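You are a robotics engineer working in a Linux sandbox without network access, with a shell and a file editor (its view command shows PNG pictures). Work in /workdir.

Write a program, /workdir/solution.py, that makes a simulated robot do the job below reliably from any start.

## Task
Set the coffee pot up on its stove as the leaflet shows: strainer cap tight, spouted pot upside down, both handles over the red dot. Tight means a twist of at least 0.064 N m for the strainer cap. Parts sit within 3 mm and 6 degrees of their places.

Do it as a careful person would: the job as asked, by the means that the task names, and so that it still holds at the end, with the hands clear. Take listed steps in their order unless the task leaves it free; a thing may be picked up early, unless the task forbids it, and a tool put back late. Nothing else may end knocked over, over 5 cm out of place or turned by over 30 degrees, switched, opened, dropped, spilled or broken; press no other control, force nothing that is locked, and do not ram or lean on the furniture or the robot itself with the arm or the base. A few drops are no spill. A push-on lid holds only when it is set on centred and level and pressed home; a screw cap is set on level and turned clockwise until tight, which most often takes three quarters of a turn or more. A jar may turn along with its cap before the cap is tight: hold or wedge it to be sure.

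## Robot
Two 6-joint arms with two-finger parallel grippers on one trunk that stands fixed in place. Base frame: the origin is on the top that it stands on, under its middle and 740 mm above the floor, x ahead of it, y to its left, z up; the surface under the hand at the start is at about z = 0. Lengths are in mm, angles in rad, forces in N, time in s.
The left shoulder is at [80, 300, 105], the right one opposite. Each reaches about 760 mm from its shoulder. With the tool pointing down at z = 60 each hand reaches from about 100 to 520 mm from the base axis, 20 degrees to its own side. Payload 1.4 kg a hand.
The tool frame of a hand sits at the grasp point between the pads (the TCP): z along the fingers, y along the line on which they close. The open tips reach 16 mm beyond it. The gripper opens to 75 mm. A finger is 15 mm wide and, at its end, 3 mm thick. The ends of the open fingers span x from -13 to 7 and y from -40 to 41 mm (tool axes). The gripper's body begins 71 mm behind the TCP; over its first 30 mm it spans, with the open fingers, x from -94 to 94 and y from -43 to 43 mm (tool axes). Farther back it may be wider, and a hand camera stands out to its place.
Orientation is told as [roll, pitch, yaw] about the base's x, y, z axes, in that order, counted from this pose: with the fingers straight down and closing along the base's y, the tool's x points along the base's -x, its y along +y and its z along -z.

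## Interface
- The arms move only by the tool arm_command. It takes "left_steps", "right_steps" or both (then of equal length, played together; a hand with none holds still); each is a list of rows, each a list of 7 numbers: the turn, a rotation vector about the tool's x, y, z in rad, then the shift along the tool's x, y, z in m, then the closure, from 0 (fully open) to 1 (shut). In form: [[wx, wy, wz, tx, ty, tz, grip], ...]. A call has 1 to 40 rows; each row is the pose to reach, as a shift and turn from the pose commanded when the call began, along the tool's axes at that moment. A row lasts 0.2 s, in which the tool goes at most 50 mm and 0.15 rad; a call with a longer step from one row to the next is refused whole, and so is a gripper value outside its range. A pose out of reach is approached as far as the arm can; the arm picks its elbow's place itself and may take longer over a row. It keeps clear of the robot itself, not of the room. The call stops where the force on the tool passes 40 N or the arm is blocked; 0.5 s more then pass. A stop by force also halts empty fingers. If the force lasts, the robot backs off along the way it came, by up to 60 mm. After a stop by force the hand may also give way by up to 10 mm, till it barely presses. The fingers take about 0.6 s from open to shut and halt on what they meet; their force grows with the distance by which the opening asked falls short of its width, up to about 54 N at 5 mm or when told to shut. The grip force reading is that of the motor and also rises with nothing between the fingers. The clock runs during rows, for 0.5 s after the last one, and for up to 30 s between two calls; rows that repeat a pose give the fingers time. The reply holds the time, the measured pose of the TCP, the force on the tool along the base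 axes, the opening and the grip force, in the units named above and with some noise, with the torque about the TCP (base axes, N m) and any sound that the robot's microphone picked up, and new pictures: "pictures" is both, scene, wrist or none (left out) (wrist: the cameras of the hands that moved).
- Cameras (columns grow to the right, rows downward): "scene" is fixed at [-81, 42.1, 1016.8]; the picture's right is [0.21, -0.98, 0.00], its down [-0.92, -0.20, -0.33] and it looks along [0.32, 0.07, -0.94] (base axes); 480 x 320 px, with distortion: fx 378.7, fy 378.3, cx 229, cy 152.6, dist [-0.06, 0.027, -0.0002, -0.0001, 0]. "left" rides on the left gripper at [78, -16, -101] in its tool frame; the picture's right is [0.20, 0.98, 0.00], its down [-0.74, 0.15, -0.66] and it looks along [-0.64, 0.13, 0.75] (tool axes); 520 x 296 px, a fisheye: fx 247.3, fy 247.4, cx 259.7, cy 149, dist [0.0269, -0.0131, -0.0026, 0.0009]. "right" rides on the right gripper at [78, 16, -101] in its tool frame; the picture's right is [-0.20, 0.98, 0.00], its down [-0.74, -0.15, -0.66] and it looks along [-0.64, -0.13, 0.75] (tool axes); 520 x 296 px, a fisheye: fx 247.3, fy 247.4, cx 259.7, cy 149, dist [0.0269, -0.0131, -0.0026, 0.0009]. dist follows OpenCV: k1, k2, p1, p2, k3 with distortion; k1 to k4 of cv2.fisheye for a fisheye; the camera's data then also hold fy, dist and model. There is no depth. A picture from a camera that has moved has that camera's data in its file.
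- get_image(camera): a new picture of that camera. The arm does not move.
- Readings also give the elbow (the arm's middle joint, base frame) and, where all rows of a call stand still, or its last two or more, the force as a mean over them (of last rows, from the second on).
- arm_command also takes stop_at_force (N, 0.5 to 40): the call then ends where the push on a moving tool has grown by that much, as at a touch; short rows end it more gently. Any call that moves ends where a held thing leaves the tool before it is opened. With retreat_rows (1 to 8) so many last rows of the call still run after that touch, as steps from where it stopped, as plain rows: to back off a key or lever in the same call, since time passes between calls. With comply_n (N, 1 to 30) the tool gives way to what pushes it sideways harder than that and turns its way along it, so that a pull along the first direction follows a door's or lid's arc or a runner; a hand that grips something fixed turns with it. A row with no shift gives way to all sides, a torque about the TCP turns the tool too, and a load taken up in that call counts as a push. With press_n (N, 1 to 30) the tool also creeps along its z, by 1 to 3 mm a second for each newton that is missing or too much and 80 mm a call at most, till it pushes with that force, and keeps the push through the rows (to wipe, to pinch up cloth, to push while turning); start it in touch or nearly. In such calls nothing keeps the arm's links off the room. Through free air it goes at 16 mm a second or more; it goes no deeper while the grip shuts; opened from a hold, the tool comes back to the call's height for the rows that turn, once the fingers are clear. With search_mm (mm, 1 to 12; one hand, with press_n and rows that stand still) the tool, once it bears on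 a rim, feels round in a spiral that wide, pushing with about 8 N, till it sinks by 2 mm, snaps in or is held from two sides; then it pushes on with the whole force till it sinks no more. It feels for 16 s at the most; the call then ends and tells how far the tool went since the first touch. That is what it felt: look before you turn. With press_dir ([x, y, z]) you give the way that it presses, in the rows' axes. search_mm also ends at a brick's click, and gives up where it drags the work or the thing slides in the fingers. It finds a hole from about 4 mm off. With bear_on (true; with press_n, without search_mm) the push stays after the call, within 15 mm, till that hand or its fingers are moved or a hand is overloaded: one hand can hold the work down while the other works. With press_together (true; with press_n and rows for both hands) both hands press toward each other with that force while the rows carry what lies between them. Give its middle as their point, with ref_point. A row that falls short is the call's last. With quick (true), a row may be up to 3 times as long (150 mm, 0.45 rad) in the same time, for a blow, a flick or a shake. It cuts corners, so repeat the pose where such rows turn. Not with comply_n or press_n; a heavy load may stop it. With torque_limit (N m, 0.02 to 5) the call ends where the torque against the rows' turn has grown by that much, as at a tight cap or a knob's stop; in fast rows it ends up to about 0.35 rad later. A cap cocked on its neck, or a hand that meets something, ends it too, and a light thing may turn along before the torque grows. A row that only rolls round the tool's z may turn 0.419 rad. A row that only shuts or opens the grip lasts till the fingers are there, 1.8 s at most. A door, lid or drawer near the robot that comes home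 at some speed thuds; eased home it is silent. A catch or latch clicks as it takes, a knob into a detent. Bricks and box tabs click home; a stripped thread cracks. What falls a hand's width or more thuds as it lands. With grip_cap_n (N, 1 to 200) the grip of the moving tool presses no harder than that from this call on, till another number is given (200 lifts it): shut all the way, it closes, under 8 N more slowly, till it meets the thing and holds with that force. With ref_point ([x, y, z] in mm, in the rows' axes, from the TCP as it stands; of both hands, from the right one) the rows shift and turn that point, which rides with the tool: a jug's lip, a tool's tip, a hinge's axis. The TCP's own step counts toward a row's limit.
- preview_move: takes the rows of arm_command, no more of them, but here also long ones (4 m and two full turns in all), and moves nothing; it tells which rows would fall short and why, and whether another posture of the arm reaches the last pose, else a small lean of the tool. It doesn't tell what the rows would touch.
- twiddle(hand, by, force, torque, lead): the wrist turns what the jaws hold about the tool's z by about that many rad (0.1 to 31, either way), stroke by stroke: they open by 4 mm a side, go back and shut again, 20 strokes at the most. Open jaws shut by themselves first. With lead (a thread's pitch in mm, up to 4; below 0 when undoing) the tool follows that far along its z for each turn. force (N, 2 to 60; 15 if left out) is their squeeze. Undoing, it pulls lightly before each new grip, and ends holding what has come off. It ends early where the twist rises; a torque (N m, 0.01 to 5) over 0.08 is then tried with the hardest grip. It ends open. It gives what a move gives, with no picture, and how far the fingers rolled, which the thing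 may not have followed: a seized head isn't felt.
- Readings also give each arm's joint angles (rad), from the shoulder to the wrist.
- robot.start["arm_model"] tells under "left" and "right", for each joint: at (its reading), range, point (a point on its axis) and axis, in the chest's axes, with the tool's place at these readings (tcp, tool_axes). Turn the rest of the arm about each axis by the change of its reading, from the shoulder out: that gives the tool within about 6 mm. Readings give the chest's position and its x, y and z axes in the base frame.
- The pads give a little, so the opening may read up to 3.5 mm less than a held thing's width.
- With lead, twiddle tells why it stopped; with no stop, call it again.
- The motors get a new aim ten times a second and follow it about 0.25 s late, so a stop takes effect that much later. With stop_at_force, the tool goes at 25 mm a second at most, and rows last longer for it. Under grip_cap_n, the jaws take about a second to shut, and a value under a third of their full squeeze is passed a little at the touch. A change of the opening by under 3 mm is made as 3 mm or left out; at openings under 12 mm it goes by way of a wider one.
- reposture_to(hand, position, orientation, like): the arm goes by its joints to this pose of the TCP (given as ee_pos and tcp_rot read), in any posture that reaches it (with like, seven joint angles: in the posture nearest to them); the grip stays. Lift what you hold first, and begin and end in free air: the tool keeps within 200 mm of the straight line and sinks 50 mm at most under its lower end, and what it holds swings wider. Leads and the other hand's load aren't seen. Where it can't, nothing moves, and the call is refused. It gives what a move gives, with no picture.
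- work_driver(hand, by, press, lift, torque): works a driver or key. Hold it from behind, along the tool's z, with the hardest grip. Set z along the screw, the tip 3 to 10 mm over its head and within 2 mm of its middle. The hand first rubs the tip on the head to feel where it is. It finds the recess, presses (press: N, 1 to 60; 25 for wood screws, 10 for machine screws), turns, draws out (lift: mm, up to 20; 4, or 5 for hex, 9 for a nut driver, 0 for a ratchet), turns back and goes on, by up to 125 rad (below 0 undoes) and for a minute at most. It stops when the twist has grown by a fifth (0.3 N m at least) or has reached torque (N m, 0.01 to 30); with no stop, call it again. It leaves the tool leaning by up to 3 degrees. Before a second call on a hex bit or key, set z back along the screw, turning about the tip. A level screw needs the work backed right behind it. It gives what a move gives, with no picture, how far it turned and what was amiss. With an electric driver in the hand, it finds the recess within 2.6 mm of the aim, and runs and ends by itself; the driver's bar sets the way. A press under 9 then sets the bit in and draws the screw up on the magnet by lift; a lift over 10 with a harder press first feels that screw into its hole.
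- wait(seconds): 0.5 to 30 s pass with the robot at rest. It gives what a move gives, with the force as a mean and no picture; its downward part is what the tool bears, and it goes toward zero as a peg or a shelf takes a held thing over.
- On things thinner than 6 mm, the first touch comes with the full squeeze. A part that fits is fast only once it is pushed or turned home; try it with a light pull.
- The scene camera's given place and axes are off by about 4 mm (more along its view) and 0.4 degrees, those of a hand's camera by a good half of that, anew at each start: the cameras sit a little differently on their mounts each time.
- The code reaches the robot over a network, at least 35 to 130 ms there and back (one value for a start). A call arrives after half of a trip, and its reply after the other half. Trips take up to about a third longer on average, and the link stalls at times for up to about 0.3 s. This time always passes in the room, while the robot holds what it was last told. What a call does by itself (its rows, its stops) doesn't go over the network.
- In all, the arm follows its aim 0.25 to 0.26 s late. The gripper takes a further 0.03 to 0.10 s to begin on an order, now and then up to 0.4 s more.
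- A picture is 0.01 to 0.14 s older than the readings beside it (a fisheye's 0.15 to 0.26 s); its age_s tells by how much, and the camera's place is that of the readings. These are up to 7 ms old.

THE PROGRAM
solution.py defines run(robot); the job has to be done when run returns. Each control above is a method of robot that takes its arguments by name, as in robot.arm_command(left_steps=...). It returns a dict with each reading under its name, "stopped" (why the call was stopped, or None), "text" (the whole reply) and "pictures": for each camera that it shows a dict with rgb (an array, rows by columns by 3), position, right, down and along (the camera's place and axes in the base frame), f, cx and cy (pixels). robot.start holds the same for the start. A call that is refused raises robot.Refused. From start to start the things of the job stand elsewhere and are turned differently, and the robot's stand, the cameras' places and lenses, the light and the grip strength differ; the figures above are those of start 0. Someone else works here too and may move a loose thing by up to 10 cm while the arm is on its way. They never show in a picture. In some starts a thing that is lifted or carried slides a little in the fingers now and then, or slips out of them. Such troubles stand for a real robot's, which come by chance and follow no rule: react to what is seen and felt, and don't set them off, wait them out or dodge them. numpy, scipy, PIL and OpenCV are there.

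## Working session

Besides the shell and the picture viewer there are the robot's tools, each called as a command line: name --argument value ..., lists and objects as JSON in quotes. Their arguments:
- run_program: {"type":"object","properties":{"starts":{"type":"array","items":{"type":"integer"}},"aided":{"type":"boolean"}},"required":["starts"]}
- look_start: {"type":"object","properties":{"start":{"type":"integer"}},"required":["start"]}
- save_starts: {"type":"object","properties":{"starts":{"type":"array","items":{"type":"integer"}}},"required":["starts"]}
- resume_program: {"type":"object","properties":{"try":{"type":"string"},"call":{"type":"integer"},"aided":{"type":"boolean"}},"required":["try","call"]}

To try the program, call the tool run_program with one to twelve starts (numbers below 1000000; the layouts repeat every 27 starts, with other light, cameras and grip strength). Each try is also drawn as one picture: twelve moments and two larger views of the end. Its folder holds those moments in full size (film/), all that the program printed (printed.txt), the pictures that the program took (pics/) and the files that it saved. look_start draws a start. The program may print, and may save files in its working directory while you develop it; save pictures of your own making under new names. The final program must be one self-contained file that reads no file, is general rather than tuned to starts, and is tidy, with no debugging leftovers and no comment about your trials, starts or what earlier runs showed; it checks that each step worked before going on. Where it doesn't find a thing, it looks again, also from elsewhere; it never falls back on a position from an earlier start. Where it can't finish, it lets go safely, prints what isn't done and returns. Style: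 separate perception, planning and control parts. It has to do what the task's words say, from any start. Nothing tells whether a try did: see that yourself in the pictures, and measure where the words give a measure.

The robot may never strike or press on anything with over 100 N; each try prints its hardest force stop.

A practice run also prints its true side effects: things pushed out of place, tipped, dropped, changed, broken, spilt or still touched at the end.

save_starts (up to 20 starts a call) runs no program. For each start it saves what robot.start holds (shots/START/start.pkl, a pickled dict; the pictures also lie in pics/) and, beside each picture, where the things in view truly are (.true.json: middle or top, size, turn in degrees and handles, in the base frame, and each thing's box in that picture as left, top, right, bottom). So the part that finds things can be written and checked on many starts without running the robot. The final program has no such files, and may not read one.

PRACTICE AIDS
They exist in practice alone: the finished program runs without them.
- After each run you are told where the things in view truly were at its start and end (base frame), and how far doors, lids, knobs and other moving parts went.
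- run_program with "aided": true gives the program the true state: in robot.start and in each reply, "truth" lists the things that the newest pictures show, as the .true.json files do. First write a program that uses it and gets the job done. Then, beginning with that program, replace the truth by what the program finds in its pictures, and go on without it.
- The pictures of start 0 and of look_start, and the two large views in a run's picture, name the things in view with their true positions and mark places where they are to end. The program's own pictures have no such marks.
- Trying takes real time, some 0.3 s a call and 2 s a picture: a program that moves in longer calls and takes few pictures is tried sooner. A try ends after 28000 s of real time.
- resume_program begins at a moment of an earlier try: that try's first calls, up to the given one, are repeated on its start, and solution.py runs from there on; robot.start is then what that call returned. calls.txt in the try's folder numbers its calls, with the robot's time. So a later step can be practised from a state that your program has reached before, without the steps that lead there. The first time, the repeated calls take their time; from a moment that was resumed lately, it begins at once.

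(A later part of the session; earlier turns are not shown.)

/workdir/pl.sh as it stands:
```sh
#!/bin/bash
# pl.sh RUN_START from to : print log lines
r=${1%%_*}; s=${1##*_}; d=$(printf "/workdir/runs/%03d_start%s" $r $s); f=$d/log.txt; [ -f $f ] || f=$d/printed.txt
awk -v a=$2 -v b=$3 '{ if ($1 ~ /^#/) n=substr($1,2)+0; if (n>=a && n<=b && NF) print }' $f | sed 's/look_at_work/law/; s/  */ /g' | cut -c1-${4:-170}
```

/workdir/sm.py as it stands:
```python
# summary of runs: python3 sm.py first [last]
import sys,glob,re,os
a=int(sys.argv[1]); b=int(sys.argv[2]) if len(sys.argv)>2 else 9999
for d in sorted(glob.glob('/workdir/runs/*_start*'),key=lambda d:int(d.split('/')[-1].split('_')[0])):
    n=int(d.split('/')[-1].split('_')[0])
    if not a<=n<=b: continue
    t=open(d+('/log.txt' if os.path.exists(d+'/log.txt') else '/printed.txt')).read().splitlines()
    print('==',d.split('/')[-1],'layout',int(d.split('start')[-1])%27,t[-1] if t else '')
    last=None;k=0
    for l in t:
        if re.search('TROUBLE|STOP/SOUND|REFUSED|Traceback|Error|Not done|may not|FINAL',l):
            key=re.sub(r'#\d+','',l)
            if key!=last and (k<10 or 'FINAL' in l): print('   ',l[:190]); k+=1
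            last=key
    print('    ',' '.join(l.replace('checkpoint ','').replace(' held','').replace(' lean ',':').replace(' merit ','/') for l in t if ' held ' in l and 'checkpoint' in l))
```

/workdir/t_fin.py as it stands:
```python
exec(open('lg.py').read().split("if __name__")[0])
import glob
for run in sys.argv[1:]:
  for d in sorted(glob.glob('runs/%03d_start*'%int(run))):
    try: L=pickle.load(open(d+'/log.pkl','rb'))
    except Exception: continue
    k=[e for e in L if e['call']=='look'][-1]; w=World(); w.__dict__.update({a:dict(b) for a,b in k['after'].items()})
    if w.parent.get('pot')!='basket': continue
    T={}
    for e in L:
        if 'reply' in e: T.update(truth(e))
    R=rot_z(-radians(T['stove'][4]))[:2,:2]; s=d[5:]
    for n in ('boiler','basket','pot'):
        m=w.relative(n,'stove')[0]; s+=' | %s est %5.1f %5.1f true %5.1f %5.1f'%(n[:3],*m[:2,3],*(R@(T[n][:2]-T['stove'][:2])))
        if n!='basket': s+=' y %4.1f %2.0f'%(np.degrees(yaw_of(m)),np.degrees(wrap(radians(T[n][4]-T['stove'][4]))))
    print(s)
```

```bash
cd /workdir; python3 sm.py 44 | grep -v "STOP/SOUND" | cut -c1-190
```

```text
== 044_start83 layout 2 END []
    FINAL bur 0.6/16/y0/t0 boi 0.8/56/y1/t0 bas 1.3/66/y0/t0 cap 1.3/124/y-0/t0 pot 2.0/119/y1/t0 calls 234
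     #33 burner left:0.38/34 #55 boiler left:0.12/34 #72 basket left:0.25/32 #93 cap left:0.12/34 #220 pot right:0.52/26
== 044_start91 layout 10 END []
    #36 TROUBLE ('the right arm was stopped: stopped in row 9 (right hand): the held thing left the tool; the commanded pose is now the measured one',) play<follow<_follow<go<lift<bring
    #51 TROUBLE ('the right arm was stopped: stopped in row 6 (right hand): the held thing left the tool; the commanded pose is now the measured one',) play<follow<_follow<travel<hover<put_o
    #64 TROUBLE ('the right arm was stopped: stopped in row 9 (right hand): the held thing left the tool; the commanded pose is now the measured one',) play<follow<_follow<go<lift<bring
    #263 TROUBLE ('the pot is not where it was',) __init__<make_out_handle<straighten<finish<work<run
    FINAL bur 0.9/16/y0/t0 boi 1.4/56/y-2/t0 bas 1.8/66/y0/t0 cap 1.8/124/y0/t0 pot 1.3/119/y0/t0 calls 268
     #50 burner right:0.38/40 #77 burner right:0.38/44 #102 boiler right:0.12/34 #124 basket right:0.38/30 #142 cap right:0.25/32 #248 pot right:0.52/28
== 044_start84 layout 3 END ['the pot on top']
    #245 TROUBLE ('the left arm was stopped: stopped in row 11 (left hand): the held thing left the tool; the commanded pose is now the measured one',) play<follow<_follow<travel<put_down<br
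    #268 TROUBLE ('the pot is not where it was',) __init__<make_out_handle<place<work<run<run
    Not done: the pot on top; the pot's handle over the dot
    FINAL boi 3.2/-8/y0/t52 bas 20.1/43/y-0/t52 cap 43.9/75/y0/t52 pot 290.3/0/y87/t180 calls 335
     #32 burner left:0.38/34 #55 boiler right:0.38/30 #70 boiler left:0.12/33 #86 basket left:0.38/28 #104 cap left:0.25/32 #209 pot right:0.12/30 #225 pot left:0.38/27 #244 pot left:0.52/21
== 044_start92 layout 11 END []
    FINAL bur 1.0/16/y0/t0 boi 0.7/56/y-2/t0 bas 0.9/66/y-0/t0 cap 0.9/124/y0/t0 pot 1.1/119/y-1/t0 calls 230
     #34 burner left:0.38/34 #55 boiler left:0.12/34 #70 basket left:0.25/31 #91 cap left:0.12/33 #212 pot right:0.38/26
== 044_start85 layout 4 END []
    #55 TROUBLE ('the left arm was stopped: stopped in row 5 (left hand): the held thing left the tool; the commanded pose is now the measured one',) play<follow<_follow<travel<hover<put_on
    FINAL bur 1.6/16/y-0/t0 boi 1.6/56/y0/t0 bas 2.2/66/y-0/t0 cap 2.2/124/y-0/t0 pot 1.1/119/y0/t0 calls 258
     #35 burner left:0.38/34 #54 boiler left:0.25/30 #70 boiler right:-0.80/22 #93 boiler right:0.52/33 #110 basket left:0.38/28 #132 cap left:0.38/30 #241 pot right:0.38/22
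== 044_start86 layout 5 END []
    FINAL bur 0.8/16/y0/t0 boi 1.1/56/y-1/t0 bas 1.4/66/y0/t0 cap 1.4/124/y-0/t0 pot 1.3/119/y0/t0 calls 233
     #32 burner left:0.38/34 #52 boiler left:0.12/33 #69 basket left:0.38/29 #89 cap left:0.25/32 #205 pot right:0.12/33 #221 pot left:0.25/29
== 044_start81 layout 0 END []
    #37 TROUBLE ('the left arm was stopped: stopped in row 7 (left hand): the held thing left the tool; the commanded pose is now the measured one',) play<follow<_follow<travel<hover<put_on
    #51 TROUBLE ('the right arm was stopped: stopped in row 5 (right hand): the held thing left the tool; the commanded pose is now the measured one',) play<follow<_follow<go<lift<bring
    #61 TROUBLE ('the burner has been moved',) watch<check<reach_for<take<bring<place
    #71 TROUBLE ('the right arm was stopped: stopped in row 7 (right hand): the held thing left the tool; the commanded pose is now the measured one',) play<follow<_follow<go<lift<bring
    #82 TROUBLE ('the left arm was stopped: out of reach',) play<follow<_follow<go<reach_for<take
    FINAL bur 1.2/16/y0/t0 boi 1.8/56/y-1/t0 bas 2.5/66/y-0/t0 cap 2.5/124/y-0/t0 pot 2.4/119/y0/t0 calls 281
     #36 burner left:0.38/34 #93 burner right:0.25/48 #115 boiler left:0.12/34 #133 basket left:0.25/31 #152 cap left:0.12/33 #268 pot left:-0.30/26
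== 044_start88 layout 7 END []
    FINAL bur 0.5/16/y0/t0 boi 1.4/56/y-2/t0 bas 2.4/66/y-0/t0 cap 2.4/124/y0/t0 pot 2.1/119/y0/t0 calls 216
     #31 burner right:0.38/34 #54 boiler left:0.12/34 #72 basket right:0.38/30 #93 cap left:0.25/32 #204 pot left:0.38/30
== 044_start87 layout 6 END []
    FINAL bur 0.7/16/y-0/t0 boi 1.2/56/y1/t0 bas 1.6/66/y0/t0 cap 1.6/124/y-0/t0 pot 2.1/119/y1/t0 calls 225
     #32 burner left:0.38/34 #52 boiler left:0.12/29 #69 basket left:0.38/30 #89 cap left:0.25/31 #212 pot right:0.25/27
== 044_start82 layout 1 END []
    #70 TROUBLE ('the left arm was stopped: stopped in row 8 (left hand): the held thing left the tool; the commanded pose is now the measured one',) play<follow<_follow<travel<hover<put_on
    FINAL bur 1.0/16/y-0/t0 boi 1.0/56/y0/t0 bas 2.0/66/y-0/t0 cap 2.0/124/y0/t0 pot 2.0/119/y0/t0 calls 290
     #34 burner left:0.38/34 #54 boiler left:0.12/34 #69 basket left:0.38/30 #89 basket left:0.74/27 #110 basket right:0.80/24 #131 basket left:0.25/34 #153 cap left:0.38/30 #278 pot left:0.
== 044_start89 layout 8 END []
    #28 TROUBLE ('the right arm was stopped: out of reach',) play<follow<_follow<go<reach_for<take
    FINAL bur 0.8/16/y-0/t0 boi 0.5/56/y0/t0 bas 0.8/66/y0/t0 cap 0.8/124/y-0/t0 pot 0.9/119/y0/t0 calls 244
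     #38 burner left:0.38/31 #63 boiler right:0.12/34 #79 basket left:0.25/28 #101 cap right:0.12/32 #231 pot left:0.38/29
== 044_start90 layout 9 END []
    FINAL bur 1.5/16/y0/t0 boi 1.9/56/y0/t0 bas 2.0/66/y-0/t0 cap 2.0/124/y-0/t0 pot 2.5/119/y0/t0 calls 227
     #32 burner right:0.38/34 #56 boiler right:0.52/28 #73 basket right:0.38/30 #96 cap left:0.25/31 #214 pot right:0.38/30
```

View /workdir/runs/044_start84/film.png

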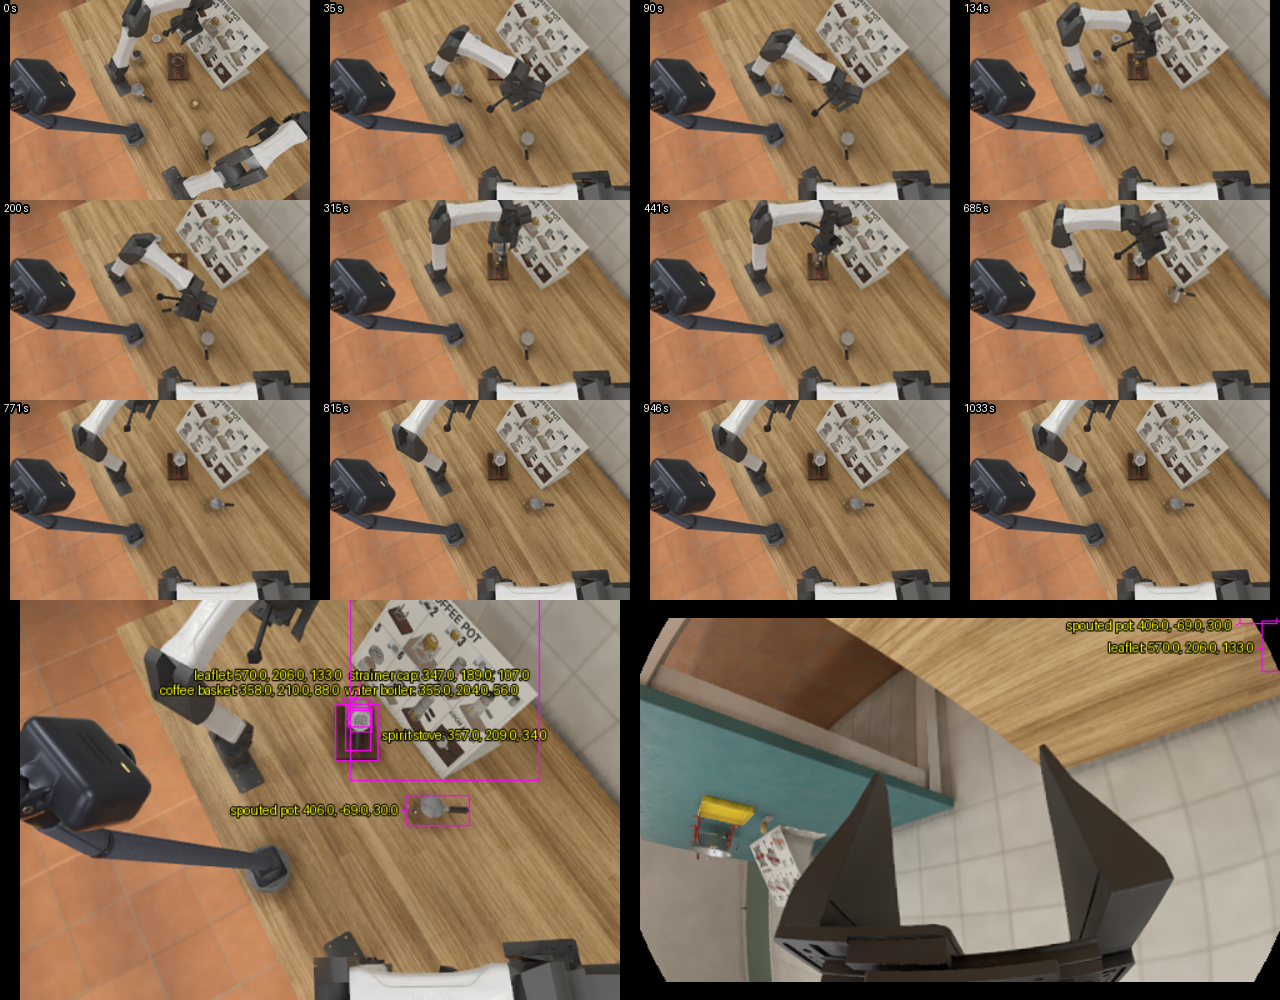

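```bash
cd /workdir && ./pl.sh 44_84 170 336 170 | head -120
```

```text
#170 press twist 0.09 lag-twist 0.19 F [0.8, -0.4, 14.4] err [-0.2 -0.3 -0.9]
#171 press twist 0.06 lag-twist 0.14 F [0.8, 0.1, 14.7] err [ 0. 0.5 -0.8]
#172 press twist 0.05 lag-twist 0.12 F [0.5, -0.6, 16.0] err [-0.3 -0.2 -0.8]
#173 press twist 0.03 lag-twist 0.12 F [-2.1, -0.1, 14.3] err [-0.2 -0. -1.1]
#174 press twist 0.03 lag-twist 0.15 F [-2.4, -0.2, 13.7] err [-0.1 -0.1 -1.1]
#175 press twist 0.03 lag-twist 0.18 F [-2.3, 0.2, 13.6] err [-0.3 0.3 -1. ]
#176 press twist 0.06 lag-twist 0.30 F [-2.6, -0.9, 13.6] err [-0.6 0.2 -0.9]
#179 look l cap | cap 0.92/64/0 sto 0.88/34/0 bas 0.84/19/0 MISS [-0. 0.1 -0.3] y0.0 t0.4 true [ 0. 0. -5.2] y-0 t0
#182 press twist 0.03 lag-twist 0.16 F [2.7, 0.3, 16.0] err [-0.5 -0.1 -0.9]
#183 press twist 0.07 lag-twist 0.12 F [0.2, 1.0, 13.9] err [-0.4 0.2 -0.9]
#184 press twist 0.08 lag-twist 0.15 F [1.6, -0.3, 15.2] err [-0.4 0.1 -1. ]
#185 press twist 0.09 lag-twist 0.16 F [1.8, -0.6, 14.7] err [-0.8 -0.1 -0.8]
#188 look l cap | cap 0.89/64/0 sto 0.94/33/0 bas 0.82/18/0 MISS [-0.1 0. -0.3] y0.0 t0.4 true [ 0. 0. -6.2] y0 t0
#191 press twist 0.11 lag-twist 0.27 F [0.4, -0.5, 24.4] err [-1.6 0.1 -3.6]
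#192 press twist 0.12 lag-twist 0.26 F [1.4, 0.1, 24.2] err [-1.6 0.5 -3.4]
#193 press twist 0.16 lag-twist 0.34 F [-0.3, -0.7, 23.3] err [-0.9 0. -4.4]
#194 press twist 0.15 lag-twist 0.30 F [-0.2, -1.6, 23.6] err [-1.5 0.3 -3.5]
#195 press twist 0.21 lag-twist 0.30 F [-0.6, -0.4, 24.8] err [-1.5 0.3 -3.6]
#196 press twist 0.23 lag-twist 0.32 F [0.2, -1.8, 23.0] err [-1.5 0.8 -4.8]
#197 press twist 0.23 lag-twist 0.38 F [-1.1, -0.2, 22.1] err [-1.1 0.8 -4.7]
#200 look l cap | cap 0.90/64/1 sto 0.94/17/0 bas 0.81/18/0 MISS [-0. 0. -0.2] y0.0 t0.1 true [ 0. 0. -6.2] y0 t0
#200 checkpoint the boiler's handle over the dot
#201 sightings l boiler | boi 1.00/15/1 sto 0.99/107/3 bas 1.00/20/0 cap 0.93/64/0 MISS [-0.5 1.5 0.1] y-1.1 t-0.1 true [-0.9 1.3 0. ] y-1 t0
#201 checkpoint the pot on top
#203 sightings r pot | pot 0.98/88/1 
#204 watch r pot | pot 0.97/84/3 
#205 watch r pot | pot 0.96/81/0 
#206 watch r pot | pot 0.98/56/1 
#208 grip r pot | pot 1.00/34/3 
#209 lift r pot | pot 1.00/34/0 
#209 checkpoint pot held right lean 0.12 merit 30
#211 put_down r pot | pot 0.97/34/0 sto 0.80/65/0 bur 0.94/48/2 
#217 put_down r pot | pot 0.91/80/1 sto 0.76/58/2 bur 0.93/27/1 cap 0.00/16/0 
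#219 watch l pot | pot 1.00/64/1 
#220 watch l pot | pot 0.97/67/1 
#221 watch l pot | pot 0.87/67/1 
#222 watch l pot | pot 0.96/67/1 
#224 grip l pot | pot 1.00/42/1 
#225 lift l pot | pot 1.00/42/1 
#225 checkpoint pot held left lean 0.38 merit 27
#227 law l pot | pot 0.77/40/4 pot 0.92/40/2 bas 0.80/12/1 cap 0.64/16/1 MISS [ 3.7 0.8 38.8] y0.0 t0.6 true [ 4.8 -0.4 38. ] y3 t1
#228 law l pot | pot 0.77/40/2 pot 1.00/40/1 bas 0.55/12/0 MISS [ 1.1 0.1 25.1] y0.1 t0.5 true [ 1.6 -1. 24. ] y3 t1
#229 law l pot | pot 0.76/39/1 pot 1.00/39/1 bas 0.58/13/0 MISS [ 0.3 -0.3 20.5] y-0.2 t0.3 true [ 0.8 -1.2 20. ] y2 t0
#230 law l pot | pot 0.75/39/1 pot 0.96/40/1 bas 0.77/13/1 MISS [ 0.2 -0.5 13.6] y-0.1 t0.1 true [ 0.8 -1.2 13. ] y2 t0
#231 law l pot | pot 0.75/39/0 pot 0.96/39/1 sto 0.69/13/0 bas 0.77/13/0 MISS [ 0.3 -0.1 7.7] y0.1 t0.0 true [ 0.3 -0.6 7. ] y3 t0
#232 law l pot | pot 0.83/39/0 sto 0.79/14/0 MISS [-0.1 -0.1 -0.3] y-0.3 t0.1 true [1.1 0.2 0. ] y2 t0
#235 leave_on_stove l pot | pot 0.97/64/0 MISS [-0.1 0. 0. ] y-0.3 t0.1 true [1.1 0.2 0. ] y2 t0
#235 checkpoint the pot's handle over the dot
#236 sightings l pot | pot 0.89/88/2 sto 1.00/28/0 boi 1.00/24/0 MISS [0. 0.1 0.1] y2.8 t0.1 true [1.1 0.2 0. ] y2 t0
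#237 sightings l pot | pot 0.82/88/1 boi 1.00/16/0 MISS [-0. 0.1 0.1] y3.0 t0.1 true [1.1 0.2 0. ] y2 t0
#238 sightings l pot | pot 0.73/88/2 pot 0.81/88/1 sto 0.94/18/0 boi 0.80/30/0 MISS [-0.3 0.2 0. ] y3.1 t0.1 true [1.1 0.2 0. ] y2 t0
#239 watch l pot | pot 0.72/68/1 pot 0.75/68/0 MISS [-0.3 0.4 0. ] y2.9 t0.1 true [1.1 0.2 0. ] y2 t0
#240 watch l pot | pot 0.74/72/0 pot 0.77/72/0 MISS [-0.2 0.4 0. ] y2.8 t0.1 true [1.1 0.2 0. ] y2 t0
#241 watch l pot | pot 0.89/70/0 MISS [-0.3 0.4 0. ] y2.8 t0.1 true [1.1 0.2 0. ] y2 t0
#243 grip l pot | pot 0.89/49/1 MISS [0.4 1. 0.1] y3.0 t0.3 true [-0.2 0.3 0. ] y3 t0
#244 lift l pot | pot 0.83/49/1 bas 1.00/19/0 cap 0.95/19/1 MISS [ 0.5 -0.8 27. ] y2.9 t0.5 true [ 0.3 -0.6 26. ] y3 t1
#244 checkpoint pot held left lean 0.52 merit 21
#245 STOP/SOUND stopped in row 11 (left hand): the held thing left the tool; the commanded pose is now the measured one [] put_down<bring<straighten
#245 TROUBLE ('the left arm was stopped: stopped in row 11 (left hand): the held thing left the tool; the commanded pose is now the measured one',) play<follow<_follow<tr
Setback: the left arm was stopped: stopped in row 11 (left hand): the held thing left the tool; the commanded pose is now the measured one
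#251 sightings l pot | pot 0.34/48/4 pot 0.37/48/1 pot 0.07/22/0 pot 0.07/22/0 pot 0.19/23/1 pot 0.29/23/0 pot 0.46/24/21 pot 0.09/24/9 pot 0.00/14/3 pot 0.00/14/2 sto 0.
#252 sightings l pot | pot 0.20/22/0 pot 0.30/22/0 pot 0.30/22/1 pot 0.20/22/0 sto 0.84/50/0 boi 0.12/24/2 bas 0.00/12/0 cap 0.00/16/0 NOT SEEN {'pot'} 
#254 sightings l pot | pot 0.30/47/2 pot 0.12/47/1 pot 0.24/33/9 pot 0.41/33/4 pot 0.25/43/4 pot 0.33/43/6 sto 0.76/21/0 boi 0.04/24/2 cap 0.00/30/0 NOT SEEN {'pot'} 
#256 sightings r pot | pot 0.40/66/1 pot 0.21/67/3 pot 0.35/62/1 pot 0.39/63/3 pot 0.24/29/2 pot 0.17/47/6 pot 0.03/29/0 pot 0.00/29/0 sto 0.80/44/0 bur 0.88/20/1 boi 0.1
#257 sightings r pot | pot 0.54/34/3 pot 0.88/34/3 pot 0.00/27/0 pot 0.00/27/0 pot 0.00/48/0 pot 0.00/48/0 pot 0.00/28/0 pot 0.00/28/0 sto 1.00/33/0 bur 0.80/15/0 boi 0.1
#258 sightings r pot | pot 0.23/65/0 pot 0.20/64/2 pot 0.12/64/2 pot 0.15/64/5 pot 0.00/20/4 pot 0.04/23/1 pot 0.00/29/0 pot 0.00/29/0 sto 0.97/74/0 boi 0.17/24/1 cap 0.0
#260 sightings r pot | pot 0.90/75/3 pot 0.89/75/2 pot 0.50/34/0 pot 0.69/35/4 pot 0.21/75/5 pot 0.19/75/22 pot 0.22/50/4 pot 0.18/50/21 sto 0.86/59/0 bur 0.55/27/0 
#261 sightings r pot | pot 0.76/88/1 pot 0.75/88/1 pot 0.38/32/1 pot 0.44/32/3 pot 0.20/77/23 pot 0.31/77/23 pot 0.00/40/1 pot 0.24/29/9 pot 0.30/52/23 pot 0.40/52/16 
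#261 checkpoint the pot on top
#262 sightings r pot | pot 0.87/74/0 sto 0.85/81/1 bur 0.43/28/1 boi 0.33/12/0 
#263 sightings r pot | pot 0.78/88/1 
#264 sightings r pot | pot 0.82/76/0 
#266 sightings l pot | pot 0.72/88/2 
#267 sightings l pot | pot 0.97/64/0 sto 0.83/90/0 bur 0.31/48/0 boi 0.04/24/0 bas 0.00/16/0 cap 0.00/40/0 
#268 sightings l pot | pot 0.71/88/2 
#268 TROUBLE ('the pot is not where it was',) __init__<make_out_handle<place<work<run<run
Setback: the pot is not where it was
#271 sightings r pot | pot 0.92/75/1 pot 0.92/75/1 pot 0.10/30/2 pot 0.22/27/2 pot 0.14/76/6 pot 0.26/76/19 pot 0.22/51/5 pot 0.18/51/22 sto 0.83/81/14 bur 0.38/28/0 boi 
#272 sightings r pot | pot 0.76/88/4 pot 0.76/88/4 pot 0.45/31/3 pot 0.41/32/2 pot 0.20/77/16 pot 0.27/77/20 pot 0.16/44/7 pot 0.40/35/8 pot 0.12/52/15 pot 0.68/52/39 
#272 checkpoint the pot on top
#273 sightings r pot | pot 0.84/75/0 sto 0.79/81/0 bur 0.38/28/1 boi 0.17/12/0 
#274 sightings r pot | pot 0.77/88/0 
#275 sightings r pot | pot 0.85/75/1 
#277 sightings l pot | pot 0.69/88/1 
#278 sightings l pot | pot 0.98/64/0 sto 0.88/91/0 bur 0.37/47/0 boi 0.04/24/0 bas 0.00/16/0 cap 0.00/39/0 
#279 sightings l pot | pot 0.70/88/1 
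#279 TROUBLE ('the pot is not where it was',) __init__<make_out_handle<place<work<run<run
Setback: the pot is not where it was
#282 sightings r pot | pot 0.91/72/9 pot 0.91/72/9 pot 0.18/28/2 pot 0.16/25/3 pot 0.14/76/2 pot 0.16/76/14 pot 0.18/50/8 pot 0.17/50/25 sto 0.83/81/4 bur 0.24/28/1 boi 0
#283 sightings r pot | pot 0.78/88/3 pot 0.76/88/3 pot 0.31/32/0 pot 0.15/20/2 pot 0.15/77/21 pot 0.27/77/23 pot 0.21/28/1 pot 0.22/27/2 pot 0.28/52/11 pot 0.39/52/10 
#283 checkpoint the pot on top
#284 sightings r pot | pot 0.86/75/0 sto 0.85/81/1 bur 0.50/28/1 boi 0.25/12/0 
#285 sightings r pot | pot 0.75/88/1 
#286 sightings r pot | pot 0.85/75/0 
#288 sightings l pot | pot 0.69/88/1 
#289 sightings l pot | pot 0.98/64/0 sto 0.88/82/1 bur 0.19/48/0 boi 0.08/24/0 bas 0.00/15/0 cap 0.00/37/0 
#290 sightings l pot | pot 0.70/88/1 
#290 TROUBLE ('the pot is not where it was',) __init__<make_out_handle<place<work<run<run
Setback: the pot is not where it was
#293 sightings r pot | pot 0.92/75/1 pot 0.92/75/1 pot 0.13/30/2 pot 0.12/25/3 pot 0.13/76/3 pot 0.25/76/8 pot 0.20/51/5 pot 0.15/51/12 sto 0.81/81/8 bur 0.50/28/0 boi 0.
#294 sightings r pot | pot 0.76/88/1 pot 0.76/88/1 pot 0.40/30/2 pot 0.45/31/2 pot 0.19/77/22 pot 0.23/77/20 pot 0.14/44/9 pot 0.40/35/9 pot 0.00/52/11 pot 0.44/52/40 
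#294 checkpoint the pot on top
#295 sightings r pot | pot 0.84/76/0 sto 0.85/81/1 bur 0.67/28/0 boi 0.25/12/0 
#296 sightings r pot | pot 0.76/88/0 
#297 sightings r pot | pot 0.85/75/0 
#299 sightings l pot | pot 0.70/88/0 
#300 sightings l pot | pot 0.98/64/0 sto 0.89/83/0 bur 0.34/48/0 boi 0.04/24/0 bas 0.00/15/0 cap 0.00/38/0 
#301 sightings l pot | pot 0.70/88/1 
#301 TROUBLE ('the pot is not where it was',) __init__<make_out_handle<place<work<run<run
Setback: the pot is not where it was
#304 sightings r pot | pot 0.91/73/9 pot 0.90/73/8 pot 0.13/31/2 pot 0.12/25/3 pot 0.14/76/3 pot 0.23/76/20 pot 0.22/51/7 pot 0.12/51/22 sto 0.84/81/3 bur 0.32/28/1 boi 0
#305 sightings r pot | pot 0.76/88/3 pot 0.76/88/3 pot 0.38/32/2 pot 0.47/32/1 pot 0.22/78/18 pot 0.38/78/29 pot 0.11/45/4 pot 0.45/40/7 pot 0.06/52/2 pot 0.62/52/24 
#305 checkpoint the pot on top
#306 sightings r pot | pot 0.84/76/0 sto 0.83/81/0 bur 0.64/28/0 boi 0.25/12/0 
#307 sightings r pot | pot 0.75/88/0 
#308 sightings r pot | pot 0.86/75/0 
#310 sightings l pot | pot 0.70/88/0 
#311 sightings l pot | pot 0.97/64/0 sto 0.86/88/0 bur 0.29/48/1 boi 0.00/24/0 bas 0.00/16/0 cap 0.00/38/0 
#312 sightings l pot | pot 0.70/88/1 
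#312 TROUBLE ('the pot is not where it was',) __init__<make_out_handle<place<work<run<run
```

```bash
cd /workdir && wc -l src/* && python3 t_fin.py 44
```

```text
   190 src/1_geometry.py
   342 src/2_models.py
   146 src/3_perception.py
   330 src/4_tracking.py
   298 src/5_eyes.py
   618 src/6_planning.py
   242 src/7_control.py
   628 src/8_job.py
  2794 total
044_start81 | boi est   1.0  -0.5 true   0.4  -1.8 y -1.7 -1 | bas est   1.5  -0.8 true   1.4  -2.1 | pot est   1.8  -0.6 true   1.6  -1.7 y -0.3  0
044_start82 | boi est  -0.1   0.3 true   0.7   0.7 y -0.0  0 | bas est  -0.1   0.3 true   0.6   1.9 | pot est  -0.7   1.2 true   0.2   2.0 y -0.1  0
044_start83 | boi est  -1.3  -0.3 true  -0.4  -0.6 y  0.6  1 | bas est  -1.5  -0.3 true  -1.3  -0.1 | pot est  -2.0  -0.8 true  -1.9  -0.6 y  0.9  1
044_start85 | boi est  -1.1   0.1 true  -1.5   0.5 y -0.4  0 | bas est  -1.0  -0.1 true  -1.7   1.4 | pot est  -0.8  -0.2 true  -1.1   0.4 y  0.0  0
044_start86 | boi est   0.9   0.3 true   0.6   0.9 y -0.3 -1 | bas est   1.0   0.3 true   1.1   0.8 | pot est   1.1   0.0 true   0.8   1.0 y  0.6  0
044_start87 | boi est  -0.9  -1.0 true  -0.5  -1.1 y  0.1  1 | bas est  -0.8  -0.8 true  -1.6  -0.4 | pot est  -1.2  -1.1 true  -2.0  -0.6 y -0.2  1
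044_start88 | boi est   1.0  -0.2 true   1.3  -0.7 y -1.9 -2 | bas est   1.4  -0.1 true   1.8  -1.6 | pot est   1.6  -0.7 true   1.8  -1.2 y -0.4  0
044_start89 | boi est  -0.1   0.2 true  -0.5   0.1 y -0.2  0 | bas est  -0.1   0.5 true  -0.5   0.6 | pot est   0.3   0.3 true  -0.0   0.9 y  0.6  0
044_start90 | boi est   0.3  -0.9 true   0.4  -1.8 y -0.5  0 | bas est   0.4  -1.2 true   1.0  -1.7 | pot est   0.4  -1.8 true   1.0  -2.3 y  0.2  0
044_start91 | boi est  -0.4   1.1 true   0.1   1.4 y -2.1 -2 | bas est  -0.7   1.3 true   0.1   1.8 | pot est  -1.0   1.2 true  -0.1   1.3 y  0.7  0
044_start92 | boi est   0.4  -0.6 true   0.6  -0.3 y -1.5 -2 | bas est   0.5  -0.8 true  -0.4  -0.7 | pot est   0.2  -1.0 true  -0.5  -0.9 y -1.3 -1
```

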